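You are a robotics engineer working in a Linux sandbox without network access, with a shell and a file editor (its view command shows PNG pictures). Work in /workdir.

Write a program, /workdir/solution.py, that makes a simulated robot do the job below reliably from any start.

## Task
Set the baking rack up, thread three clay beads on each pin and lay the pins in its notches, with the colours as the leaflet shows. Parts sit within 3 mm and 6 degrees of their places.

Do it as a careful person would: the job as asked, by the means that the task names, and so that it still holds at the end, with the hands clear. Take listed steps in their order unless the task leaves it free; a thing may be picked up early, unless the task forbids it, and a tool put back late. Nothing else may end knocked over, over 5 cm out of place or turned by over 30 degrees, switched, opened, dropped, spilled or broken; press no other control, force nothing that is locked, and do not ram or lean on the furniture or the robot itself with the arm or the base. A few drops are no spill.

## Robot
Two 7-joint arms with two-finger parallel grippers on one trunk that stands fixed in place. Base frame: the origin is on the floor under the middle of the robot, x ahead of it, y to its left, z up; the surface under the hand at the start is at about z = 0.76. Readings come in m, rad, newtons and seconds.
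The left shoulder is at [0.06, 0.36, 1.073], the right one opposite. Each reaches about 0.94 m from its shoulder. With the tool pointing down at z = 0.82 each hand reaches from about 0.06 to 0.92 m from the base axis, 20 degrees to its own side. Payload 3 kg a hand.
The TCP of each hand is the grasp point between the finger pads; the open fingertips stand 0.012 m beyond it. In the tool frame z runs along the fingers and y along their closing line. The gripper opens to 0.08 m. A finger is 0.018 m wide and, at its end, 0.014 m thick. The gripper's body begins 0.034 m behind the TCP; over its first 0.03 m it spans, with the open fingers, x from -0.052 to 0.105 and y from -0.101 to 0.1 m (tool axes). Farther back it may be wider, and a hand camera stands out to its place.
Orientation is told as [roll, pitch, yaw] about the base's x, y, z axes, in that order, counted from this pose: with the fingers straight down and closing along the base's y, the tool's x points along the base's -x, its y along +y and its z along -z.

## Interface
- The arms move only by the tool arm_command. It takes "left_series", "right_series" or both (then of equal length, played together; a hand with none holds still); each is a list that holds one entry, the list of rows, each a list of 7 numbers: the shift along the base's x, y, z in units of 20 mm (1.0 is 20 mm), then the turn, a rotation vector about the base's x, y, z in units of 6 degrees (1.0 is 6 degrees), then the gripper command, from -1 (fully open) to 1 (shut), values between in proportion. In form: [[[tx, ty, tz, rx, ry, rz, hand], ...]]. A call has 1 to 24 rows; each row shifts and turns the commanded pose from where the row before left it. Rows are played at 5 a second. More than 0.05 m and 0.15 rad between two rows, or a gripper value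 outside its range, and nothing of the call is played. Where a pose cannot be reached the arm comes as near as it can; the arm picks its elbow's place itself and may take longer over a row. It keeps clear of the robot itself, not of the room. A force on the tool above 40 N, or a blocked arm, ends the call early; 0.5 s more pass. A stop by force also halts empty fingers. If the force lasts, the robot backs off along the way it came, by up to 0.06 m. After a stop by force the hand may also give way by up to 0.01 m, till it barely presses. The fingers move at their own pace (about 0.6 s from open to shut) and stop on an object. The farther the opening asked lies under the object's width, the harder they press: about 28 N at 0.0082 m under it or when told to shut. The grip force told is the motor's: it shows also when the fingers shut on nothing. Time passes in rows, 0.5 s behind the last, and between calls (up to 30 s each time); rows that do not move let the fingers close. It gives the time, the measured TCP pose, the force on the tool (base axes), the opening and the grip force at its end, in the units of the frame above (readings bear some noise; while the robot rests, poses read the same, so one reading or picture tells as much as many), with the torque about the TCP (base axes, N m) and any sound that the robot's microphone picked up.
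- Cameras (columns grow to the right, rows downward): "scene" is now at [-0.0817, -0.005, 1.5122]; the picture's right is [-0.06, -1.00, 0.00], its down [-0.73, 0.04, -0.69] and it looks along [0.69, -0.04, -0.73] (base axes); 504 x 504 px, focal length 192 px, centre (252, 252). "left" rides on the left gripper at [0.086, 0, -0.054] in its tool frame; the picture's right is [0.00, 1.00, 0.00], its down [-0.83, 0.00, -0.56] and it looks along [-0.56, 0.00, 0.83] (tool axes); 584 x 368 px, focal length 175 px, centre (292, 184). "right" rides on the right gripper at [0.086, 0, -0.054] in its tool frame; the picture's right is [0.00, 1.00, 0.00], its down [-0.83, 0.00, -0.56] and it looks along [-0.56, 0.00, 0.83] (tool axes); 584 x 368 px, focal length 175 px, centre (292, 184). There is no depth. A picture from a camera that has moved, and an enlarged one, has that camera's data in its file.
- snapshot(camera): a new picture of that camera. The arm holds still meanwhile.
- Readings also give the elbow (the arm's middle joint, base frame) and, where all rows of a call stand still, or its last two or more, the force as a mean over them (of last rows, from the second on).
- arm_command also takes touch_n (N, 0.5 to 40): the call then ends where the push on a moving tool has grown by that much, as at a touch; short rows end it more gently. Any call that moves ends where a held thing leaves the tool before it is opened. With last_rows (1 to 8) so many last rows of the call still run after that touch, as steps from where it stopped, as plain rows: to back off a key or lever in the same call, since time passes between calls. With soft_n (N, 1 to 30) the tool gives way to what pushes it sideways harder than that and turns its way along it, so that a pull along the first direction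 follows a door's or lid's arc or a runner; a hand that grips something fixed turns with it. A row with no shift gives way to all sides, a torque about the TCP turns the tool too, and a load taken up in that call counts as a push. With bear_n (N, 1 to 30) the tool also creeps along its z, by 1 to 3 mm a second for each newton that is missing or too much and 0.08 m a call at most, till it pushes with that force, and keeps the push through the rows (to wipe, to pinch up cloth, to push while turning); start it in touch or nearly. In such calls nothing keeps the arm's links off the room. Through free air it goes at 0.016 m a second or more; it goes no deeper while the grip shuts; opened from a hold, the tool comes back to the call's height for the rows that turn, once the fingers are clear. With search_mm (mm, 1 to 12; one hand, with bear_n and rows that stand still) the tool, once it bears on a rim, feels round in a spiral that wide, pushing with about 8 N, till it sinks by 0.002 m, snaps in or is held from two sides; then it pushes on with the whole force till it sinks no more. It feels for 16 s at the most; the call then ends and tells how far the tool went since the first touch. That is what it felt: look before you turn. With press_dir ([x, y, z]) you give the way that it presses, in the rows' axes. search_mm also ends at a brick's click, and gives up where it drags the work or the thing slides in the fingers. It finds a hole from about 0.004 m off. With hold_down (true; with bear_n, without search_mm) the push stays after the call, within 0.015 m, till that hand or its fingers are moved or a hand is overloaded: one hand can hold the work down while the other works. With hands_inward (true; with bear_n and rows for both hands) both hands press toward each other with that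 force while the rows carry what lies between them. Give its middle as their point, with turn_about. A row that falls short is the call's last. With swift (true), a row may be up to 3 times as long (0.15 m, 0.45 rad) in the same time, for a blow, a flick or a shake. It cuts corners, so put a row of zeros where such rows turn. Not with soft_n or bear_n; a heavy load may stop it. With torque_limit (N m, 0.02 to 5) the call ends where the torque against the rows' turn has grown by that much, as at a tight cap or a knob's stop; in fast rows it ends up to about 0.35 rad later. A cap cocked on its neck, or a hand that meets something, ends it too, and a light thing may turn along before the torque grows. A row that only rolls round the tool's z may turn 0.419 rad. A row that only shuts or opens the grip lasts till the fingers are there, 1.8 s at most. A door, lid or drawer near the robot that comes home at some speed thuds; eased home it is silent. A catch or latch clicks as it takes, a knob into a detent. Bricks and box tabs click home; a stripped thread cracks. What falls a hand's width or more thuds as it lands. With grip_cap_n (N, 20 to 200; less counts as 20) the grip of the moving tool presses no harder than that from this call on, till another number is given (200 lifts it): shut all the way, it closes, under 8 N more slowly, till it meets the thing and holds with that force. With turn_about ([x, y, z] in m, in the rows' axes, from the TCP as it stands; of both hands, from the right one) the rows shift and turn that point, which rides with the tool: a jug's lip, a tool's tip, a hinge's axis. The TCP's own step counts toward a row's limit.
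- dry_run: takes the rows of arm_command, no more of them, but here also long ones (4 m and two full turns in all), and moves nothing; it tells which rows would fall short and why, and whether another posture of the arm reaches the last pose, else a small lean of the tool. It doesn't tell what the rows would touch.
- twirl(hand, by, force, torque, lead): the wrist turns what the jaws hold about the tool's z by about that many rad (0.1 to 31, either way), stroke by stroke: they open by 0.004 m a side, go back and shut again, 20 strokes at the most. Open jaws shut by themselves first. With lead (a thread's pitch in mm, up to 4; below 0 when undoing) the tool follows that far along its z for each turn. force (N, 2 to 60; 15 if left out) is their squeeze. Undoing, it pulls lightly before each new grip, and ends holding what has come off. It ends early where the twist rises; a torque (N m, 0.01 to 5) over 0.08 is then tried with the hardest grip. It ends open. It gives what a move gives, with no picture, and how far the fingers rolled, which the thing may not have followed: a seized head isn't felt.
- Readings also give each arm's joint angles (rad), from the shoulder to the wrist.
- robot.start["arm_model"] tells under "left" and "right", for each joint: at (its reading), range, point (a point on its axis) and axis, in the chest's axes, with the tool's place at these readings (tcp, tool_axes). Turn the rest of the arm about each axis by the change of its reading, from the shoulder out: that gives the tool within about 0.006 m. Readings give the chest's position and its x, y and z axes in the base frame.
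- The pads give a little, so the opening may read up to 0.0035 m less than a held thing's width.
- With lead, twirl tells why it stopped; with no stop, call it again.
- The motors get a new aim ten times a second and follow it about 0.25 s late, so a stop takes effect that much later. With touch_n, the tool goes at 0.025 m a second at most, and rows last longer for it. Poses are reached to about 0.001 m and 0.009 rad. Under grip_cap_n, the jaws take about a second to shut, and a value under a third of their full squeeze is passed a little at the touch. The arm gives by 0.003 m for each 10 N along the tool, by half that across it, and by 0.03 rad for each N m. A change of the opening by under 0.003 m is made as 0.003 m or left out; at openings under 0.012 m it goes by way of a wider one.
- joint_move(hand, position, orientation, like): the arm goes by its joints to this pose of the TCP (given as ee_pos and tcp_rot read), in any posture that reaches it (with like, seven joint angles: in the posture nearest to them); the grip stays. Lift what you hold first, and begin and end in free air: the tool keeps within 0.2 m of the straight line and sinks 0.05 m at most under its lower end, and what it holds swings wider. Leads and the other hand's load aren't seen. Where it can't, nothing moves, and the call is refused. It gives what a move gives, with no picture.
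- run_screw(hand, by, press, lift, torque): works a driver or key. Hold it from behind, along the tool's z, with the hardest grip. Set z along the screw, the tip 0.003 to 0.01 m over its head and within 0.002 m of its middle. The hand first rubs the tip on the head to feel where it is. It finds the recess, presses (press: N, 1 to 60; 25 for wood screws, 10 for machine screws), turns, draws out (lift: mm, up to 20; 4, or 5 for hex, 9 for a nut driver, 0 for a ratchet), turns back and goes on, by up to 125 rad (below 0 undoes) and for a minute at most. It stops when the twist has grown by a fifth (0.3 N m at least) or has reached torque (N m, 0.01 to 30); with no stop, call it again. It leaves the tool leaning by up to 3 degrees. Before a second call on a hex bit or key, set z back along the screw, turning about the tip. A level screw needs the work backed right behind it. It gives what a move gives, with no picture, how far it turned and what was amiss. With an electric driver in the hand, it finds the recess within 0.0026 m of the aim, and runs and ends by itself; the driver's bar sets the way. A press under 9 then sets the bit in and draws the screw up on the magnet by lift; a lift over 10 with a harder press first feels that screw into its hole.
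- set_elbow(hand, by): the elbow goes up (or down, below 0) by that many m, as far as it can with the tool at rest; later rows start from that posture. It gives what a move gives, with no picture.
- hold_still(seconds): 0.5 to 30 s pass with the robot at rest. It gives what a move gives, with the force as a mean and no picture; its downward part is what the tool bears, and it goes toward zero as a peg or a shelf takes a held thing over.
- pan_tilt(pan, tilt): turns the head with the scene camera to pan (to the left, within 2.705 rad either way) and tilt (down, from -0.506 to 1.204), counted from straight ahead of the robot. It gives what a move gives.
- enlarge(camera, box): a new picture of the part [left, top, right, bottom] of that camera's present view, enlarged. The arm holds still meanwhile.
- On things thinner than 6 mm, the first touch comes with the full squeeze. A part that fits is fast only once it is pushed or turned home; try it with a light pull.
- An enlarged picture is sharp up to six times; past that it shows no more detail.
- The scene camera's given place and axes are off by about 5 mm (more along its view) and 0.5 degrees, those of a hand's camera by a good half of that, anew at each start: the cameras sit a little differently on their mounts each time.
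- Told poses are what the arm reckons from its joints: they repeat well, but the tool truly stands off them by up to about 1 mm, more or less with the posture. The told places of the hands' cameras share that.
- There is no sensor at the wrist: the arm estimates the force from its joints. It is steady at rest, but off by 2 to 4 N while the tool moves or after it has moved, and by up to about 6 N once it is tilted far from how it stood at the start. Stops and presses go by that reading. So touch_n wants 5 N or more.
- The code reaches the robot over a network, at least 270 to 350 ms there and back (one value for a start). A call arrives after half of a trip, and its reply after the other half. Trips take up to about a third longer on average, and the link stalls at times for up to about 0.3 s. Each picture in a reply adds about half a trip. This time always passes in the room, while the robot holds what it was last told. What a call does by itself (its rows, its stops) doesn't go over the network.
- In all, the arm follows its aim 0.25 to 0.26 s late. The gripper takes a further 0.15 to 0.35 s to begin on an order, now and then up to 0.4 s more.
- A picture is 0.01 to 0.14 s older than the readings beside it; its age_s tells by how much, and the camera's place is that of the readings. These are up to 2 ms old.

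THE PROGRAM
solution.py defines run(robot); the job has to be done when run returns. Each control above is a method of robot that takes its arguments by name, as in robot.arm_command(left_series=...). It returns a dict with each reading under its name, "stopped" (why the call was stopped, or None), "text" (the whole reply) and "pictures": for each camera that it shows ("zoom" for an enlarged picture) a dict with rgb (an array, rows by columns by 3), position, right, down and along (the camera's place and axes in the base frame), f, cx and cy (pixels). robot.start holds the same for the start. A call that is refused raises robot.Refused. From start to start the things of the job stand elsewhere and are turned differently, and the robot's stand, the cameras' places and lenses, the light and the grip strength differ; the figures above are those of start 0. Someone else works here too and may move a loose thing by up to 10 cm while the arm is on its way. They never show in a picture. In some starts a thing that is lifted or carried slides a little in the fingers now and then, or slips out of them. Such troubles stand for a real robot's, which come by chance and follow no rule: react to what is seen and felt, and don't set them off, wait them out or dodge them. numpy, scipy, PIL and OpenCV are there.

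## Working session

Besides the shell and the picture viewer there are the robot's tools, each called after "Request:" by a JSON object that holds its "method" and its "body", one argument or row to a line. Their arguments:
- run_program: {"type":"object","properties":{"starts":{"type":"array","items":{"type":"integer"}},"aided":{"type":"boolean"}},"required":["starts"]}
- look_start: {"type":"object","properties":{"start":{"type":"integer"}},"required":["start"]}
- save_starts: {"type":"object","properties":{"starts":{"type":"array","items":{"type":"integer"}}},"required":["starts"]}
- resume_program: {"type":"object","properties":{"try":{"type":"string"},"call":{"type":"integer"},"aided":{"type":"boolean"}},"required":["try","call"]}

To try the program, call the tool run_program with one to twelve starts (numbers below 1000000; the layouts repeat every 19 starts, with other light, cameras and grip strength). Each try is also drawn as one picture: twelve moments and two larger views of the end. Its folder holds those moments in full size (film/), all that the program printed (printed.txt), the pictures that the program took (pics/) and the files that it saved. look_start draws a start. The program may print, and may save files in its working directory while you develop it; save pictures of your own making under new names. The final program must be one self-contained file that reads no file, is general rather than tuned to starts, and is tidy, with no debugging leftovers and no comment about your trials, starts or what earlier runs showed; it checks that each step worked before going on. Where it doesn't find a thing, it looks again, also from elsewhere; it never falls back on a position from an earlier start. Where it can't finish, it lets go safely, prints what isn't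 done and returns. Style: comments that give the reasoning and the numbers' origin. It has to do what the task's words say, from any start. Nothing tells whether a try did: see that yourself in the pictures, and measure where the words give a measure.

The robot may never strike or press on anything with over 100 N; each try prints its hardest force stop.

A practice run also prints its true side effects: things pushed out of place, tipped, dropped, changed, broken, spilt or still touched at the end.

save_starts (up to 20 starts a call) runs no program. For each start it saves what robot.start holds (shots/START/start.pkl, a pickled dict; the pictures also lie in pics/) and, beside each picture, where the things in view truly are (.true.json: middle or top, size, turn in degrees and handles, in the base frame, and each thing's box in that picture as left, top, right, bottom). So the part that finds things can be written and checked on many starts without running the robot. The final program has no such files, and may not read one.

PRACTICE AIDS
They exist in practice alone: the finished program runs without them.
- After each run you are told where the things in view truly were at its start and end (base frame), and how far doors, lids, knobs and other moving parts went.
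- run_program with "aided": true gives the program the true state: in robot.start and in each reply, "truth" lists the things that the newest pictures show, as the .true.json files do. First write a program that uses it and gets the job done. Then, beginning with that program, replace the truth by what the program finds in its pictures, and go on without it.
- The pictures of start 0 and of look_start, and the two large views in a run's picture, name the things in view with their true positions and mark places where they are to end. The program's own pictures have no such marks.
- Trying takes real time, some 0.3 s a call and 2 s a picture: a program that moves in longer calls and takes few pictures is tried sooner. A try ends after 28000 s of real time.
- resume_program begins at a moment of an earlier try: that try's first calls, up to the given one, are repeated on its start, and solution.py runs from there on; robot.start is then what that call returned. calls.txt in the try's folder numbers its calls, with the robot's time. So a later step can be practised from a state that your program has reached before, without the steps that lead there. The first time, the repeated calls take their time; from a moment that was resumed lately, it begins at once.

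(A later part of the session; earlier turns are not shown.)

```bash
cd /workdir; cat src/g_job.py
```

```text
# ---------------------------------------------------------------------------
# Getting about and looking
# ---------------------------------------------------------------------------

PIN_NAMES = "far", "middle", "near"
# Squares in which beads are sought: over the board and a hand's width round it, and where one may roll to.
PATCH_HALF = 135 * MM
PATCHES = vec([290, 55, 0], [290, -165, 0], [45, -165, 0], [45, 55, 0], [-200, 55, 0], [-200, -165, 0]) * MM
FALL_PATCHES = vec([-170, -25, 0], [0, -10, 0]) * MM      # under the way from holder and block to the base
FAR_PATCHES = vec([-470, -130, 0], [-470, 130, 0], [-200, 300, 0], [560, 130, 0], [560, -130, 0]) * MM


def best(options, least=0.0):
    """The first of the (rating, choice) pairs that leaves ample room, else the best one above least."""
    top, found = least, None
    for rating, choice in options:
        if rating is not None and rating > top * 1.03:
            top, found = rating, choice
            if top > 1.8:
                break
    return found


def both(first, second, worth=1.0):
    return None if first is None or second is None else min(first, second) * worth


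def holding(held, target, yaw, tilt):
    """The pose that brings a point, given in tool axes, to a target."""
    return Pose(target - Pose(target, yaw, tilt).R @ held, yaw, tilt)


def cubes(points, half):
    return np.reshape(points, (-1, 3, 1)) + vec(-half, half)


def plate_points(plate, spacing):
    half = SIDE_HALF - SIDE_HALF[0]
    return sheet(plate.centre, half[1] * plate.R[:, 1], half[2] * plate.R[:, 2], spacing).reshape(-1, 3)


def is_upright(plate):
    return plate.R[2, 2] > np.cos(6 * DEG)


def side_balls(plate):
    return balls(plate_points(plate, 6 * MM), SIDE_HALF[0])


def skewer_balls(skewer):
    def along(places):
        return skewer.middle + np.reshape(places, (-1, 1)) * skewer.axis

    return np.r_[balls(along(np.linspace(-1, 1, 25) * (PIN_LENGTH / 2 - PIN_RADIUS)), PIN_RADIUS),
                 balls(along(skewer.beads), BEAD_RADIUS)]


class Bead:
    """A bead that the leaflet asks for, and where it was last seen loose."""

    def __init__(self, pin, place, colour):
        self.name = f"bead {place + 1} of the {PIN_NAMES[pin]} pin"
        self.pin, self.place, self.colour = pin, place, colour
        self.centre = None
        self.lifted = self.threaded = False


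class Bench:
    """The two arms at the board: finds the kit, keeps track of it and moves among it."""

    def __init__(self, robot):
        self.robot = robot
        readings = dict(robot.start)
        self.arms = [Arm(robot, name, readings) for name in ("left", "right")]
        self.eyes = {arm: Eye(arm) for arm in self.arms}
        self.active = self.heading_for = self.load = self.room = self.leaflet = None
        self.sides, self.pins, self.beads = {}, {}, []

    @property
    def board(self):
        return self.room.board

    @property
    def base(self):
        return self.room.base

    def park(self, arm):
        pose = arm.kinematics.parked
        if np.linalg.norm(arm.p - pose.p) < 20 * MM:
            return
        try:
            arm.move(*(self.room.route(arm, pose) if self.room else [arm.pose.at_height(pose.p[2]), pose]))
        except Trouble:
            # A wrist that has wound itself up cannot follow a straight line, but its joints can still turn back.
            dbg('  ESCAPE')
            arm.climb(pose.p[2])
            if self.room and not self.room.can_swing(arm.p, pose.p):
                raise
        arm.swing(pose)

    def travel(self, arm, pose):
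        if arm is not self.active:
            self.park(self.arms[arm is self.arms[0]])
            self.active = arm
        if self.load is None and arm.twisted:
            self.park(arm)
        self.heading_for = arm, pose
        arm.move(*self.room.route(arm, pose, self.load))

    def by_preference(self):
        return sorted(self.arms, key=lambda arm: arm is not self.active)

    @staticmethod
    def yaws(arm, point, step, through):
        """The yaws worth trying at a point, those that need least turning first."""
        return sorted(arm.kinematics.yaws(point, step, through), key=lambda yaw: abs(yaw - arm.pose.yaw))

    def look(self, points, radius=0.0):
        return self.eyes[self.active].look(points, radius)

    def view(self, target, distance, slants=(0, 20, 38), facing=None, step=30 * DEG, unlike=()):
        """Bring a camera to look at a target, with its line of sight slanted by so many degrees.

        It faces in the given direction or some steps off it, and at 45 degrees
        or more to the directions listed in unlike.  A hand that holds
        something does the looking itself.
        """
        def options():
            arms = self.by_preference()[:1 if self.load is not None else 2]
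            for scale, slant, arm in itertools.product((1, 0.8, 1.25), slants, arms):
                for yaw in self.yaws(arm, target, step, self.board.yaw if facing is None else facing):
                    if all(abs(wrap(yaw - other, np.pi)) > 44 * DEG for other in unlike):
                        pose = holding(CAMERA_MOUNT + scale * distance * CLEAR_SIGHT, target, yaw, (18 - slant) * DEG)
                        yield self.room.rate(arm, pose, FULL_OPENING, (), self.load, AMPLE_GAP + 2 * MM), (arm, pose)

        for _ in range(4):
            choice = best(options())
            if choice is None:
                break
            try:
                return self.travel(*choice)
            except NoRoute:
                self.room.mishaps.append(choice)
        raise NoRoute("no hand can look there")

    def calibrate(self):
        for arm, eye in self.eyes.items():
            # The dark pads may stand against something dark: turning changes the background.
            for attempt in range(5):
                if eye.calibrate():
                    break
                arm.move(Pose(arm.p + 10 * MM * UP, arm.pose.yaw + 0.5 * (attempt + 1) * (-1) ** attempt, 0.0))
            else:
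                raise Trouble(f"the {arm.name} camera does not see its fingers")
        return True

    def scene_views(self):
        yield View.of(self.robot.start["pictures"]["scene"])
        for arm in self.arms:
            self.park(arm)
        for pan in 0.0, 0.6, -0.6:
            self.robot.pan_tilt(pan=pan, tilt=0.8)
            yield View.of(self.robot.snapshot(camera="scene")["pictures"]["scene"])

    def find_kit(self):
        for scene in self.scene_views():
            rough = find_board(scene)
            if rough is None:
                continue
            self.furnish(rough)
            # From afar the board's place is good to 3 cm; a closer look makes it good to a millimetre.
            for distance, doubt in (0.3, 30 * MM), (0.25, 15 * MM):
                part = rectangle(-0.21, BOARD[1], MAT, 0.1, BOARD[4] + 10 * MM)
                self.view(self.board.at(part.mean(0)), distance)
                board = fit_board(self.look(self.board.at(part), doubt), self.board, doubt)
                if board is None:
                    break
                # A picture tells the height to 2 mm at best, so where it bears out the told one, that is kept.
                rise = DESK_HEIGHT - DESK - board.origin[2]
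                self.furnish(board.nudged(vec(0, 0, rise * (abs(rise) < 5 * MM), 0)))
            else:
                return True
        raise Trouble("the board is not to be seen")

    def see_base(self, doubt=0.0):
        """Look for the base from where the hand is.  Returns whether it was found."""
        base = fit_base(self.look(self.base.at(rectangle(*BASE)), 12 * MM + doubt), self.base, doubt)
        if base:
            dbg('  base', (self.board.local(base.origin) / MM).round(1), round((base.yaw - self.board.yaw) / DEG, 1))
            self.room.base = base
        return base is not None

    def find_base(self):
        """The base is loose, so it is looked up whenever something is to go on it."""
        for slants in (0, 20, 38), (20, 0, 38), (38, 20):
            self.view(self.base.origin, 0.2, slants)
            if self.see_base(doubt=25 * MM):
                return
            self.view(self.base.origin, 0.3, slants)
            self.see_base(doubt=0.125)
        raise Trouble("the rack's base is not to be found")

    def hover(self, base, pose, rise):
        """Bring a held part over a pose that was planned with the base at some place.

        Returns that pose for where the base is seen from there.
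        """
        def carried():
            return Pose(self.base.at(base.local(pose.p)), pose.yaw + wrap(self.base.yaw - base.yaw), pose.tilt)

        self.travel(self.active, carried().moved(rise * UP))
        if not self.see_base():
            # From here much of the base is hidden; whether it has been moved shows only from above.
            self.find_base()
            self.travel(self.active, carried().moved(rise * UP))
            self.see_base()
        return carried()

    def furnish(self, board):
        """Enter the kit as it is laid out."""
        self.room = Room(board)
        self.enter_leaflet(Frame(board.at(LEAFLET_HOME), board.yaw), 70 * MM)
        for side, home in enumerate(SIDE_HOMES):
            self.enter_side(side, Plate(board.at(home), board.R))
        for pin, foot in enumerate(PIN_FEET):
            self.enter_pin(pin, Skewer(board.at(foot) + PIN_LENGTH / 2 * UP, UP, STACKED[:0]))

    def enter_leaflet(self, frame, doubt):
        card = sheet(LEAFLET_MIDDLE, vec(LEAFLET_HALF[0] + doubt, 0, 0), LEAFLET_HALF[1] * LEAFLET_SLOPE, 12 * MM)
        self.room.things["leaflet"] = balls(frame.at(card), 3 * MM + doubt / 4)

    def enter_side(self, side, plate):
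        self.sides[side] = plate
        self.room.things["side", side] = side_balls(plate)

    def enter_pin(self, pin, skewer):
        self.pins[pin] = skewer
        self.room.things["pin", pin] = skewer_balls(skewer)

    def enter_bead(self, bead, centre):
        bead.centre = centre
        self.room.things[bead] = balls([] if centre is None else centre, BEAD_RADIUS + 1 * MM)

    def free_slots(self, side):
        """Where a side's middle would be in each slot that the other side does not take up."""
        slots = np.r_[self.board.at(SIDE_HOMES), self.base.at(SIDE_SEATS)]
        return slots[np.linalg.norm(slots - self.sides[1 - side].centre, axis=1) > 20 * MM]

    def side_in_slot(self, side):
        """A side that stands in any of the slots, perhaps with one end on the rim; or None."""
        slots = sorted(self.free_slots(side), key=lambda slot: np.linalg.norm(slot - self.sides[side].centre))
        for slot, slants in itertools.product(slots, [(45, 35), (55, 25)]):
            frame = self.frame_of(slot)
            # Its face shows the notches, which tell its place far better than its top does.
            try:
                self.view(slot + 12 * MM * UP, 0.16, slants, frame.yaw, np.pi)
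            except NoRoute:
                continue
            R = frame.R
            view = self.look(plate_points(Plate(slot + 8 * MM * UP, R), 1), 12 * MM)
            # An end that is up on the rim raises the middle by half the slot's depth.
            guesses = [Plate(slot, R)] + [
                Plate(slot + v * R[:, 1] + SLOT_DEPTH / 2 * UP, R @ turn(vec(np.sign(v) * 5 * DEG, 0, 0)))
                for v in vec(2, 7, 12, 17, -2, -7, -12, -17) * MM]
            plate = fit_side([view], guesses, self.sides[1 - side], IN_SLOT)
            if plate:
                dbg('  side', side, 'at', (R.T @ (plate.centre - slot) / MM).round(1), (turn_between(np.eye(3), R.T @ plate.R) / DEG).round(1))
                return plate
        return None

    def frame_of(self, slot):
        return self.base if within(BASE, self.base.local(slot)) else self.board

    def in_slot(self, side, plate):
        offsets = (self.free_slots(side) - plate.centre) @ plate.R
        return is_upright(plate) and (np.abs(offsets) < vec(4, 20, 8) * MM).all(1).any()

    def measure_side(self, side, plate):
        """A side that is out of its slot and about where it is thought to be, or None.  Its lean takes two looks."""
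        self.enter_side(side, plate)
        edge = min(plate.R.T[1:], key=lambda axis: abs(axis[2]))
        swings = np.r_[np.zeros((1, 3)), np.diag([5, 10, 5]), -np.diag([5, 10, 5]), vec([0, 20, 0], [0, -20, 0])] * DEG
        views, yaws, guesses = [], [], [plate]
        for step in vec(90, 90, 30, 30) * DEG:
            try:
                self.view(plate.centre, 0.19, (35, 45, 25), heading(edge) + 45 * DEG, step, yaws[-1:])
            except NoRoute:
                continue
            yaws.append(self.active.pose.yaw)
            views.append(self.look(plate.centre, 80 * MM))
            guesses += filter(None, [spot_side(views[-1], plate.centre, self.board.origin[2], 50 * MM, self.sides[1 - side])])
            # Where an end is hidden, a guess may be one notch off.
            starts = [Plate(guess.centre + v * guess.R[:, 1], guess.R @ turn(swing))
                      for guess in guesses for v in NOTCHES for swing in swings]
            found = len(views) > 1 and fit_side(views[-2:], starts, self.sides[1 - side], LOOSE)
            if found:
                dbg('  loose side', (self.board.local(found.centre) / MM).round(1), (self.board.R.T @ found.R).round(2).T.tolist(),
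                    [((self.board.local(np.array(t['centre'])) / MM).round().tolist(), t['tilt']) for t in self.active.readings.get('truth', []) if 'side' in t['name'] and t['tilt']])
                return found
        self.room.things.pop(("side", side))
        return None

    def fallen_side(self, side):
        """A side that lies or leans anywhere, or None."""
        # One that stands up shows its notches only from aside.
        looks = [((0, 20, 38), None, 30 * DEG)] + [((35, 45, 25), self.board.yaw + k * np.pi / 2, np.pi) for k in range(2)]
        for patches in FALL_PATCHES, np.r_[PATCHES, FAR_PATCHES]:
            for (slants, facing, step), middle in itertools.product(looks, self.board.at(patches)):
                try:
                    view = self.overlook(middle, slants, facing, step)
                except NoRoute:
                    continue
                plate = spot_side(view, middle, self.board.origin[2], PATCH_HALF, self.sides[1 - side])
                plate = plate and self.measure_side(side, plate)
                if plate:
                    return plate
        return None

    def find_side(self, side):
        known = self.sides[side]
        plate = not self.in_slot(side, known) and self.measure_side(side, known) or self.side_in_slot(side)
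        fallen = plate is None
        plate = plate or self.fallen_side(side)
        if plate is None:
            raise Trouble("a side of the rack is not to be found")
        self.enter_side(side, plate)
        if fallen:
            self.survey()       # it may have knocked beads aside
        return plate

    def overlook(self, middle, slants, facing=None, step=30 * DEG):
        """A picture of the patch of the desk round a point."""
        middle = vec(*middle[:2], self.board.origin[2] + MAT + 7 * MM)
        self.view(middle, 0.1 + 1.3 * PATCH_HALF, slants, facing, step)
        return self.look(Frame(middle, self.board.yaw).at(rectangle(0, 0, 0, PATCH_HALF, PATCH_HALF)), BEAD_RADIUS)

    def read_colours(self):
        home = self.board.at(LEAFLET_HOME)
        reach = sheet(home, 0.14 * self.board.R[:, 0], 0.075 * self.board.R @ LEAFLET_SLOPE, 1)
        for distance, slants in (0.26, (53, 40, 65)), (0.32, (40, 30)), (0.22, (65, 53)):
            self.view(home, distance, slants, self.board.yaw + np.pi / 2, 2 * np.pi)
            found = read_leaflet(self.look(reach), self.board)
            if found:
                self.leaflet, self.colours = found
                self.enter_leaflet(self.leaflet, 0.0)
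                self.beads = [Bead(pin, place, self.colours[pin, place]) for pin in range(3) for place in range(3)]
                return True
        raise Trouble("the leaflet cannot be read")

    def may_lie(self, view, bead, places, ruled_out):
        """Where a spot of the bead's colour can be the bead, and not its drawing or a glint."""
        normal = self.leaflet.R @ np.cross(vec(1, 0, 0), LEAFLET_SLOPE)
        sight = places - view.position
        share = ((self.leaflet.origin - view.position) @ normal) / (sight @ normal)
        on_card = self.leaflet.local(view.position + share[..., None] * sight) - LEAFLET_MIDDLE
        drawn = ((share > 0) & (share < 1) & (np.abs(on_card[..., 0]) < LEAFLET_HALF[0])
                 & (np.abs(on_card @ LEAFLET_SLOPE) < LEAFLET_HALF[1]))
        allowed = ~drawn
        if is_pale(bead.colour):
            allowed &= ~within(BASE, self.base.local(places)) & ~within(SIDE_HOLDER, self.board.local(places))
        for place in ruled_out:
            allowed &= np.linalg.norm(places - place, axis=-1) > 15 * MM
        return allowed

    def spot_beads(self, middle, beads, ruled_out=(), slants=(0, 20, 38, 50)):
        """Look at a patch of the desk; gives each bead's best score and place in it."""
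        middle = vec(*middle[:2], self.board.origin[2] + MAT + 7 * MM)
        try:
            view = self.overlook(middle, slants)
        except NoRoute:
            return [(0.0, middle)] * len(beads)
        return [spot_bead(view, bead.colour, middle, 1.3 * PATCH_HALF, UP,
                          lambda places: self.may_lie(view, bead, places, ruled_out)) for bead in beads]

    def survey(self):
        """Note roughly where each bead lies."""
        sightings = [self.spot_beads(patch, self.beads) for patch in self.board.at(PATCHES)]
        for bead, seen in zip(self.beads, zip(*sightings)):
            score, place = max(seen, key=lambda sighting: sighting[0])
            self.enter_bead(bead, place if score > 0.2 else None)
        return True

    def measure_bead(self, bead, near, half):
        """The bead's centre and axis from where the active hand is, or None."""
        view = self.look(near, half + BEAD_RADIUS)
        score, place = spot_bead(view, bead.colour, near, half, unit(near - view.position))
        if score < 0.1:
            return None
        place = view.on_plane(view.project(place), UP * (self.room.floor(place, 0.0) + BEAD_LENGTH / 2))
        guesses = [(place, axis) for axis in [UP] + [level(yaw) for yaw in np.arange(0, 180, 30) * DEG]]
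        found = fit_bead(view, bead.colour, guesses, np.diag([2, 2, 0.8]) * MM)
        if found is None or not has_colour(view, found[0], bead.colour, self.colours):
            return None
        centre, axis = found
        self.enter_bead(bead, centre)
        return centre, UP if abs(axis[2]) > 0.7 else level(heading(axis))

    def sightings(self, bead, ruled_out):
        """Places where the bead may be: where it was, then round there, then anywhere."""
        patches = list(self.board.at(np.r_[PATCHES, FAR_PATCHES]))
        if bead.centre is not None:
            patches.insert(0, bead.centre)
            yield bead.centre
        # What is hidden from above may show from aside.
        for slants, middle in itertools.product([(0, 20, 38, 50), (35, 50, 20)], patches):
            for _ in range(3):
                (score, place), = self.spot_beads(middle, [bead], ruled_out, slants)
                if score < 0.2:
                    break
                yield place

    def find_bead(self, bead):
        """The centre and axis of a loose bead, from a close look."""
        ruled_out = []
        for place in self.sightings(bead, ruled_out):
            # Something may stand in the way of one look.
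            for unlike in 0, 1:
                try:
                    self.view(place, 0.17, (30, 15, 42), unlike=[self.active.pose.yaw] * unlike)
                except NoRoute:
                    break
                found = self.measure_bead(bead, place, 20 * MM)
                if found:
                    return found
            if place is not bead.centre:
                ruled_out.append(place)
        self.enter_bead(bead, None)
        raise Trouble(f"{bead.name} is not to be found")
```

```bash
cd /workdir; cat src/f_see.py
```

```text
# ---------------------------------------------------------------------------
# Finding the parts
# ---------------------------------------------------------------------------

def find_board(view):
    """Where the board lies, to about 3 cm, or None.

    The desk as seen from above is matched against a plan of the board, in
    brightness and in warmth of colour: a dark mat, a bright base, wooden holders.
    """
    cell, corner = 7 * MM, vec(-0.2, -1.1, DESK_HEIGHT - DESK)
    image = np.log(flatten(view, corner + UP * MAT, vec(cell, 0, 0), vec(0, cell, 0), (315, 220)) + 10)
    if np.isnan(image).all():
        return None
    image = np.where(np.isnan(image), np.nanmean(image, (0, 1)), image) @ np.float32([[1, 4], [1, 0], [1, -4]]) / 3
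    rows, columns = np.mgrid[-55:56, -55:56] * cell
    best, found = 0.45, None    # other things in a room reach about 0.4
    for yaw in np.arange(-180, 180, 4) * DEG:
        local = Frame(np.zeros(3), yaw).local(np.dstack([columns, rows, 0 * rows])) + vec(0, BOARD[1], 0)
        plan = np.tile(np.float32([0, 1]), rows.shape + (1,))
        plan[within(BOARD, local)] = 0, 0
        plan[within(BASE, local)] = 0.7, 0
        plan[within(PIN_BLOCK, local) | within(SIDE_HOLDER, local)] = 0.4, 0.8
        inside = within(BOARD, local, 20 * MM)
        plan = (plan - plan[inside].mean(0)) * inside[..., None]
        match = sum(cv2.filter2D(image[..., k], -1, plan[..., k]) for k in range(2)) / np.linalg.norm(plan)
        sums, squares = (cv2.filter2D(image ** k, -1, np.float32(inside)) for k in (1, 2))
        match /= np.sqrt(np.maximum((squares - sums ** 2 / inside.sum()).sum(2), 0) + 0.01 * inside.sum())
        if match.max() > best:
            row, column = np.unravel_index(match.argmax(), match.shape)
            middle = Frame(corner + vec(column, row, 0) * cell, yaw)
            best, found = match.max(), Frame(middle.at(0, -BOARD[1], 0), yaw)
    return found


def fit_frame(view, channel, guess, shapes, reaches):
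    """Fit a level frame by outlines in it, each with the sign of its edge.

    Returns the frame and, for each outline, the share of its points in view that were met.
    """
    def model(x):
        frame = guess.nudged(x)
        return [view.edges(channel, frame.at(points), outward @ frame.R.T, sign, along @ frame.R.T)
                for (points, outward, along), sign in shapes]

    x, met = fit_edges(model, reaches[0] * vec(1, 1, 0.3, 3), reaches, 0.15)
    frame = guess.nudged(x)
    shown = [view.shows(frame.at(points)).sum() for (points, _, _), _ in shapes]
    return frame, np.array([m.sum() / max(n, len(m) / 3) for m, n in zip(met, shown)])


def around(frame, reach, spacing):
    """Frames on a grid round one, out to a reach."""
    steps = np.arange(-round(reach / spacing), round(reach / spacing) + 1) * spacing
    return [Frame(frame.at(u, v, 0), frame.yaw) for u in steps for v in steps]


def fit_board(view, guess, doubt):
    """The board's frame from its wooden parts against the mat, or None."""
    def block(box):
        points, outward, along = outline(rectangle(*box), 6 * MM)
        # Where the camera sees the block's flank, the wood ends down on the mat.
        points[((guess.local(view.position) - points) * outward).sum(1) > 0, 2] = MAT
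        return (points, outward, along), -1

    warmth = np.log(blur(view.rgb, 0.9) + np.float32(0.2 * view.rgb.mean() + 1)) @ np.float32([1, 0, -1])
    shapes = [block(PIN_BLOCK), block(SIDE_HOLDER),
              (outline(rectangle(*BOARD[:3], *BOARD[3:] - BOARD_RIM), 8 * MM, 0.02), 1)]
    fits = [fit_frame(view, warmth, start, shapes, vec(12, 12, 8, 6, 6) * MM) for start in around(guess, doubt, 15 * MM)]
    frame, met = max(fits, key=lambda fit: fit[1].sum())
    dbg('   board fit', met.round(2))
    return frame if met.min() > 0.25 and met.mean() > 0.6 else None


def fit_base(view, guess, doubt=0.0):
    """The frame of the rack's base, up to 4 mm or about doubt from the guess; or None."""
    rim = outline(rectangle(*BASE), 5 * MM)
    ends, flanks = rim[:, rim[1, :, 1] != 0], rim[:, rim[1, :, 0] != 0]
    slots = np.concatenate([outline(rectangle(u, 0, 0, *SLOT_HALF), 6 * MM, 0.15) for u in SLOTS], 1)
    channel = np.log(view.brightness + 0.1)
    # The slots look alike and would catch a rough guess wrongly, so the rim goes first.
    starts = [guess] + [fit_frame(view, channel, start, [(rim, -1)], vec(20, 20, 12, 7, 4) * MM)[0]
                        for start in around(guess, doubt, 25 * MM) if doubt]
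    # The base is bare metal, which may mirror the dark hand: close up, edges of either sign count.
    fits = [fit_frame(view, channel, start, [(ends, 0), (flanks, 0), (slots, 0)], vec(4, 3, 2, 1, 1) * MM)
            for start in starts]
    frame, met = max(fits, key=lambda fit: fit[1].sum())
    dbg('   base fit', met.round(2))
    return frame if met[:2].min() > 0.2 and met.mean() > 0.4 else None


def read_leaflet(view, board):
    """The leaflet's frame and the colours of its beads (far to near, left to right), or None."""
    # The view from above is the only level grid of coloured discs on the card.
    cell, shape = 1 * MM, (170, 260)
    column, row = board.R[:, 0] * cell, board.R @ LEAFLET_SLOPE * cell
    corner = board.at(LEAFLET_HOME) - shape[1] / 2 * column - shape[0] / 2 * row
    coloured = blur(np.float32(hue_distance(flatten(view, corner, column, row, shape), np.ones(3)) > 9 * DEG), 2.5)
    grid = np.array([(u, v, 0) for v in NOTCHES for u in BEAD_PLACES])

    def shifted(offsets):
        return np.array([ndimage.shift(coloured, -offset[1::-1] * LEAFLET_SCALE / cell, order=0) for offset in offsets])

    # One bead is white, so the palest disc does not count.
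    match = np.sort(shifted(grid), 0)[1:].mean(0) - 3 * shifted((grid[:6] + grid[3:]) / 2).mean(0)
    j, i = np.unravel_index(blur(match, 2).argmax(), shape)
    guess = Frame(view.on_plane(view.project(corner + i * column + j * row), board.at(LEAFLET_HOME)), board.yaw)

    drawing = LEAFLET_SCALE * np.array([vec(1, 0, 0), LEAFLET_SLOPE, vec(0, 0, 0)])
    points, outward, along = outline(rectangle(*BASE), 8 * MM) @ drawing
    channel = view.brightness

    def model(x):
        frame = guess.nudged(x)
        return [view.edges(channel, frame.at(points), outward @ frame.R.T, 1, along @ frame.R.T)]

    x, (met,) = fit_edges(model, [5 * MM, 5 * MM, 1 * MM, 4 * DEG], vec(5, 4, 3, 2, 1.5) * MM)
    if match[j, i] < 0.4 or met.mean() < 0.6:
        return None
    frame = guess.nudged(x)
    # Each disc is read left and right of its band.
    spots = vec([-6, -3, 0], [-6, 3, 0], [-4, 0, 0], [4, 0, 0], [6, -3, 0], [6, 3, 0]) * MM
    seen = sample(blur(view.rgb, 1), view.project(frame.at((grid[:, None] + spots) @ drawing)))
    colours = np.median(seen, 1)
    scatter = np.median([hue_distance(disc, colour) for disc, colour in zip(seen, colours)], 1)
    dbg('   leaflet', (scatter / DEG).round(1))
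    return (frame, colours.reshape(3, 3, 3)) if (scatter < 3 * DEG).all() else None


def hue_distance(image, colour):
    """The angle between colours, which light and shade hardly change."""
    return np.arccos(np.clip(unit(image + 1e-3) @ unit(colour), -1, 1))


def is_pale(colour):
    return hue_distance(np.ones(3), colour) < 8 * DEG


def spot_bead(view, colour, middle, half, normal=UP, allowed=None):
    """The most bead-like spot of a colour in a square: its score (1 at best) and place."""
    cell = 1.5 * MM
    n = int(half / cell) + 14
    grid = np.mgrid[-n:n + 1, -n:n + 1].transpose(1, 2, 0) * cell
    places = middle + grid @ across(normal)
    image = sample(view.rgb, view.project(places))
    # A bead and its drawing differ by up to 4 degrees, two beads by 8 and more.
    like = np.exp(-(hue_distance(image, colour) / (7 * DEG)) ** 2)
    if is_pale(colour):
        # White has the mat's hue and differs from it only in brightness.
        light = np.nan_to_num(image.mean(2), nan=view.rgb.mean())
        around = cv2.medianBlur(np.uint8(np.clip(light, 1, 255)), 37)
        like *= np.clip((light / around - 1.1) / 0.4, 0, 1)
    distance = np.hypot(*np.mgrid[-12:13, -12:13]) * cell / BEAD_RADIUS
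    disc, ring = distance < 1, (distance > 1.25) & (distance < 1.65)
    score = cv2.filter2D(np.float32(np.nan_to_num(like)), -1, np.float32(disc / disc.sum() - 1.5 * ring / ring.sum()))
    usable = view.shows(places, 6) & (np.abs(grid).max(2) <= half)
    score[~(usable if allowed is None else usable & allowed(places))] = -1
    best = np.unravel_index(blur(score, 1).argmax(), score.shape)
    return float(score[best]), places[best]


def across(axis):
    """Two unit directions at right angles to an axis, as rows."""
    first = unit(np.cross(axis, UP if abs(axis[2]) < 0.7 else vec(1, 0, 0)))
    return np.array([first, np.cross(axis, first)])


def silhouette(view, channel, centre, axis, profile, angles):
    """The outline of a convex body of revolution, whose profile lists (height, radius).

    Angles count round the line of sight from the side to which the axis points.
    """
    sight = centre - view.position
    lean = profile[:, 1].max() / np.linalg.norm(sight)
    sight = unit(sight)
    first = unit(axis - (axis @ sight) * sight + 1e-9)
    outward = np.cos(angles)[:, None] * first + np.sin(angles)[:, None] * np.cross(sight, first)
    # The outline is where a plane through the camera touches the body.
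    normal = unit(outward - lean * sight)
    height = normal @ axis
    radial = normal - height[:, None] * axis
    touch = profile[(np.c_[height, np.linalg.norm(radial, axis=1)] @ profile.T).argmax(1)]
    points = centre + touch[:, :1] * axis + touch[:, 1:] * unit(radial)
    return view.edges(channel, points, outward, 0, np.cross(normal, points - view.position))


def shaft(view, channel, start, end):
    """The two outlines of a stretch of pin."""
    side = np.repeat([1, -1], 12)[:, None] * unit(np.cross(end - start, start - view.position))
    points = np.tile(np.linspace(start, end, 12), (2, 1)) + PIN_RADIUS * side
    return view.edges(channel, points, side, 0, np.tile(end - start, (24, 1)))


def band(view, channel, centre, axis):
    """The two borders of the near part of the stripe round a bead's waist."""
    toward = view.position - centre
    front = unit(toward - (toward @ axis) * axis + 1e-9)
    angles = np.tile(np.linspace(-65, 65, 14) * DEG, 2)[:, None]
    radial = np.cos(angles) * front + np.sin(angles) * np.cross(axis, front)
    side = np.repeat([1, -1], 14)[:, None] * axis
    return view.edges(channel, centre + BEAD_RADIUS * radial + BAND_HALF * side, side, -1, np.cross(axis, radial))


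def band_channel(view, colour):
    """Highest on a bead's band: white on a coloured bead, black on a white one."""
    return view.relative(view.rgb.min(2)) * (-1 if is_pale(colour) else 1)


def has_colour(view, centre, colour, others):
    """Whether the bead at a place is nearer to this colour than to any of the others."""
    spots = sheet(centre, *(6.5 * MM * across(unit(centre - view.position))), 1.5 * MM).reshape(-1, 3)
    seen = np.nanmedian(sample(view.rgb, view.project(spots)), 0)
    return bool(hue_distance(seen, colour) <= min(hue_distance(others.reshape(-1, 3), seen).min() + 1 * DEG, 12 * DEG))


def fit_bead(view, colour, guesses, doubt, sway=10 * DEG, held=False):
    """A bead's centre and axis near one of the guesses (centre, axis), or None.

    doubt holds as rows how far and in which directions the centre may be off.
    """
    # A held bead sinks into the pads, which hide its flanks.
    ends = np.linspace(-1, 1, 18) * (64 if held else 85) * DEG
    colours = view.colours
    channel = band_channel(view, colour)
    fits = []
    for centre, axis in guesses:
        def placed(x):
            return centre + x[:3] @ doubt, unit(axis + x[3:] @ across(axis))

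        def model(x):
            return [silhouette(view, colours, *placed(x), BEAD_PROFILE, np.r_[ends, ends + np.pi]),
                    band(view, channel, *placed(x))]

        # From a guess that is a millimetre off, the outline may settle on the band instead.
        starts = [np.r_[shift, 0, 0] for shift in np.r_[np.zeros((1, 3)), np.eye(3), -np.eye(3)]
                  if not 0 < np.linalg.norm(shift @ doubt) < 1 * MM]
        x, met = best_fit(model, [1, 1, 1, sway, sway], vec(2.5, 1.5, 1, 0.7, 0.5) * MM, starts)
        fits.append((met, placed(x)))
    met, found = max(fits, key=lambda fit: fit[0].sum())
    dbg('   bead fit', np.array([f[0].sum() for f in fits]).round(1), met.round(2))
    return found if (met[0] > 0.5 if held else met.sum() > 1.0 and met.min() > 0.3) else None


def fit_standing_pin(views, foot, bare):
    """The tip of a pin that stands in the block with its top bare for some length, or None."""
    channels = [view.colours for view in views]

    def model(x):
        tip = foot + PIN_LENGTH * UP + x[:3]
        axis = unit(tip - foot - vec(*x[3:], 0))
        return [edges for view, channel in zip(views, channels) for edges in (
            shaft(view, channel, tip - 3 * MM * axis, tip - bare * axis),
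            silhouette(view, channel, tip, axis, TIP_PROFILE, np.linspace(-70, 70, 12) * DEG))]

    # The pin's lean in its hole moves the tip by more than the pin is thick.
    aside = np.linspace(-1, 1, 5) * PIN_LEAN * PIN_LENGTH
    starts = [vec(x, y, 0, 0, 0) for x in aside for y in aside]
    x, met = best_fit(model, vec(5, 5, 0.8, 2, 2) * MM, vec(2.5, 1.5, 0.8, 0.5) * MM, starts, 0.2)
    dbg('   pin fit', (x / MM).round(1), met.round(2))
    return foot + PIN_LENGTH * UP + x[:3] if np.sort(met[::2])[-2] > 0.6 and met[1::2].max() > 0.4 else None


# A side: its middle, and its own axes (across, along and up) as columns.
Plate = namedtuple("Plate", "centre R")


def plate_edges(plate, camera, corners):
    """Points, outward normals and directions, in its own axes, of the edges that a side shows.

    They come in three groups: those of its upper part that the camera sees
    running lengthwise, those that it sees running otherwise, and the lower ones.
    """
    camera = (camera - plate.centre) @ plate.R
    face = vec(np.sign(camera[0]) * SIDE_HALF[0], 0, 0)
    parts = []
    for a, b in zip(corners, corners[1:]):
        a, b = np.r_[0, a], np.r_[0, b]
        points = a + np.linspace(0.2, 0.8, 2 + int(np.linalg.norm(b - a) / (5 * MM)))[:, None] * (b - a)
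        along = unit(b - a)
        outward = np.cross(along, vec(1, 0, 0))
        edges = [(points + face, outward, along)]
        # Where the camera sees onto the narrow face, its other three edges show as well.
        if unit(camera - a) @ outward > 0.4:
            edges += [(points - face, outward, along), (np.array([a, b]), np.array([-along, along]), vec(1, 0, 0))]
        parts += [np.stack(np.broadcast_arrays(*edge)) for edge in edges]
    points, _, along = edges = np.concatenate(parts, 1)
    lengthwise = np.abs((unit(np.cross(along, points - camera)) * unit(np.cross(vec(0, 1, 0), points - camera))).sum(1)) > np.cos(20 * DEG)
    upper = points[:, 2] > -20 * MM
    return edges[:, upper & lengthwise], edges[:, upper & ~lengthwise], edges[:, ~upper]


# How a side is sought: the doubt about its shifts and turns in its own axes,
# its outline, the reaches of the fit, and the share of edges that must be met.
# The more freedom a fit has, the more edges it meets by chance.
Search = namedtuple("Search", "doubt corners reaches least")
IN_SLOT = Search(vec(1 * MM, 3 * MM, 2 * MM, 2 * DEG, 1.5 * DEG, 0.5 * DEG),
                 SIDE_OUTLINE[3:], vec(3, 2, 1.2, 0.7, 0.5) * MM, 0.45)
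LOOSE = Search(vec(5 * MM, 3 * MM, 4 * MM, 4 * DEG, 10 * DEG, 6 * DEG),
               SIDE_OUTLINE, vec(5, 4, 3, 2, 1.2, 0.7, 0.5) * MM, 0.56)


def fit_side(views, guesses, other, search):
    """A side near one of the guesses that is not the other one, or None."""
    channels = [view.colours for view in views]
    # Any straight edge matches those that run lengthwise, and the lower ones are lost in what its face mirrors.
    weights = vec(1, 2, 0.5)
    fits = []
    for guess in guesses:
        shown = [(k, weight, edges) for k, view in enumerate(views)
                 for weight, edges in zip(weights, plate_edges(guess, view.position, search.corners)) if edges.size]

        def placed(x):
            return Plate(guess.centre + guess.R @ x[:3], guess.R @ turn(x[3:]))

        def model(x):
            centre, R = placed(x)
            return [views[k].edges(channels[k], centre + points @ R.T, outward @ R.T, 0, along @ R.T)
                    for k, _, (points, outward, along) in shown]

        x, met = best_fit(model, search.doubt, search.reaches, [None], 0.2)
        plate = placed(x)
        view_of, weight, _ = zip(*shown)
        shares = np.bincount(view_of, met * weight) / np.bincount(view_of, weight)
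        # Seen edge on, its whole outline is a mere line.
        aslant = max(abs(unit(plate.centre - view.position) @ plate.R[:, 0]) for view in views) > 0.12
        apart = np.linalg.norm(np.cross(other.centre - plate.centre, other.R[:, 1])) > 12 * MM
        fits.append(((shares.mean() + shares.min()) / 2 * aslant * apart, plate))
    share, plate = max(fits, key=lambda fit: fit[0])
    dbg('   side fit', len(views), np.sort([f[0] for f in fits])[::-1][:4].round(2))
    return plate if share > search.least else None


def spot_side(view, middle, z, half, other):
    """A side that lies or leans anyhow in a square about height z, and is not the other one; or None."""
    # Lying, it is told by its three notches, which look less deep when they are seen aslant.
    notch = np.r_[vec([12, 24]) * MM, NOTCH_OUTLINE, vec([-12, 24]) * MM] - (0, SIDE_HALF[2])
    notches = [strokes(line for v in NOTCHES for line in itertools.pairwise(notch * (1, depth) + (v, 0))) for depth in (1, 0.65)]
    # Standing, it shows little more than the tops of the four teeth between them.
    ends = SIDE_OUTLINE[SIDE_OUTLINE[:, 1] == SIDE_HALF[2], 0].reshape(4, 2)
    teeth = [rectangle(tooth.mean(), 0, 0, np.ptp(tooth) / 2, SIDE_HALF[0]) for tooth in ends]
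    tops = [strokes(line for tooth in teeth for line in zip(tooth[:, :2], np.roll(tooth[:, :2], -1, 0)))]
    other_crest = other.centre + SIDE_HALF[2] * other.R[:, 2]
    guesses = []
    for shapes, heights, leans, face in ((notches, vec(-9, 7, 23, 39, 55), np.arange(-54, 127, 18), 1),
                                         (tops, vec(23, 39, 55), vec(72, 90, 108), 0)):
        crests = (crest for crest in match_shapes(view, middle, half, z + heights * MM, shapes)
                  if np.linalg.norm(np.cross(other_crest - crest.origin, unit(crest.origin - view.position))) > 15 * MM)
        for crest, lean, pitch in itertools.product(itertools.islice(crests, 3), leans * DEG, vec(0, -12, 12) * DEG):
            R = crest.R @ turn(vec(0, pitch, 0)) @ turn(vec(lean, 0, 0)) @ vec([0, 1, 0], [0, 0, 1], [1, 0, 0])
            guesses.append(Plate(crest.origin - R @ (SIDE_HALF * (face, 0, 1)), R))
    return fit_side([view], guesses, other, LOOSE)


# A pin with its beads: its middle, its direction toward the tip, and where the beads sit along it.
Skewer = namedtuple("Skewer", "middle axis beads")
STACKED = COLLAR_TOP - PIN_LENGTH / 2 + BEAD_LENGTH * vec(0.5, 1.5, 2.5)
BARE_TIP = PIN_LENGTH - COLLAR_TOP - 3 * BEAD_LENGTH


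def fit_skewer(views, colours, guesses, doubt):
    """A pin with beads of these colours near one of the guesses, or None.

    doubt is for the pin's shift along itself, across and up, for its turn
    across and up, and for the beads' shift along the pin.
    """
    pictures = [(view, view.colours, [band_channel(view, colour) for colour in colours]) for view in views]
    flanks = np.r_[np.arange(55, 130, 10), np.arange(235, 310, 10)] * DEG
    ends = np.linspace(-60, 60, 8) * DEG

    def outlines(view, image, channels, middle, axis, beads):
        foot, tip = middle + PIN_LENGTH / 2 * np.outer([-1, 1], axis)
        centres = middle + beads[:, None] * axis - BEAD_SAG * UP
        return ([band(view, channel, centre, axis) for channel, centre in zip(channels, centres)]
                + [silhouette(view, image, centre, axis, BEAD_PROFILE, flanks) for centre in centres]
                + [shaft(view, image, foot + 3 * MM * axis, foot + 20 * MM * axis),
                   shaft(view, image, tip - 3 * MM * axis, tip - 28 * MM * axis),
                   silhouette(view, image, foot, -axis, TIP_PROFILE, ends),
                   silhouette(view, image, tip, axis, TIP_PROFILE, ends),
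                   silhouette(view, image, foot + COLLAR_TOP * axis, axis, COLLAR_PROFILE, ends + np.pi)])

    fits = []
    for guess in guesses:
        def placed(x):
            middle = guess.middle + x[:3] @ np.r_[[guess.axis], across(guess.axis)]
            return Skewer(middle, unit(guess.axis + x[3:5] @ across(guess.axis)), guess.beads + x[5] + x[6:])

        def model(x):
            return [edges for picture in pictures for edges in outlines(*picture, *placed(x))]

        spread = np.r_[doubt, np.full(len(colours), doubt[5] / 2)]
        x, met = best_fit(model, spread, vec(4, 2.5, 1.5, 0.8, 0.5) * MM, [None], 0.25)
        # What is hidden in one view counts by the other.
        fits.append((met.reshape(len(views), -1).max(0), placed(x)))
    met, found = max(fits, key=lambda fit: fit[0].sum())
    dbg('   skewer fit', np.array([f[0].sum() for f in fits]).round(1), met.round(1))
    return found if met[:len(colours)].min() > 0.4 and met.mean() > 0.55 else None


def crossing(views, places):
    """The point nearest to each view's line of sight through a place."""
    sights = [unit(place - view.position) for view, place in zip(views, places)]
    flat = np.array([np.eye(3) - np.outer(sight, sight) for sight in sights])
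    return np.linalg.solve(flat.sum(0), sum(matrix @ place for matrix, place in zip(flat, places)))


def skewers_through(centres):
    """Guesses for a pin from the centres of two or three of its beads, by their places on it."""
    first, last = min(centres), max(centres)
    span = centres[last] - centres[first]
    slack = max(np.linalg.norm(span) - (last - first) * BEAD_LENGTH, 0)
    # The beads may have slid toward the tip, together or with a gap.
    for slide in np.arange(0, max(BARE_TIP - slack, 1 * MM), 5 * MM):
        for gap in 1, 2:
            beads = STACKED + slide + slack * (np.arange(3) >= gap)
            yield Skewer(centres[first] - beads[first] * unit(span), unit(span), beads)
```

```bash
cd /workdir; python3 final.py; grep -c dbg solution.py; wc solution.py; head -40 solution.py; tail -15 solution.py
```

```text
unused def crossing 1215
unused def skewers_through 1222
2364 lines; over 120: 26 max 139
0
  2363  15736 119559 solution.py
"""Sets up a bead baking rack, threads three beads on each pin and lays the pins in the rack.

The head camera finds the board that the kit lies on.  All finer places come
from the hand cameras, by fitting the edges of models of the parts, and the
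colours come from the leaflet.  The work goes in the order of the task:

1. the two sides go from their holder into the slots of the base,
2. the beads are slipped over the pins, which stand in their block,
3. each pin is taken by its tip, turned level and laid in its notches.

Every step looks first and is repeated until it sees its work done, so a part
that has been moved or has slipped is found again wherever it lies.
"""

import itertools
from collections import namedtuple

import cv2
import numpy as np
from scipy import ndimage
from scipy.spatial.transform import Rotation

MM = 0.001
DEG = np.pi / 180
UP = np.array([0.0, 0.0, 1.0])


class Trouble(Exception):
    """A step did not work; the caller looks again and retries."""


class NoRoute(Trouble):
    """A hand cannot get to a pose, and has not set out for it."""


def vec(*values):
    return np.array(values, float)


def unit(v):
        if not self.beads:
            yield "no bead is threaded"
        yield from (f"{bead.name} is not threaded" for bead in self.beads if not bead.threaded)
        yield from (f"the {name} pin is not laid" for pin, name in enumerate(PIN_NAMES) if pin not in self.laid)


def run(robot):
    job = Job(robot)
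    for part in job.do, lambda: job.insist(job.withdraw):
        try:
            part()
        except Trouble as trouble:
            print(f"Giving up: {trouble}.")
    undone = list(job.undone())
    print(f"Not done: {'; '.join(undone)}." if undone else "The rack is set up and all three pins lie in it.")
```

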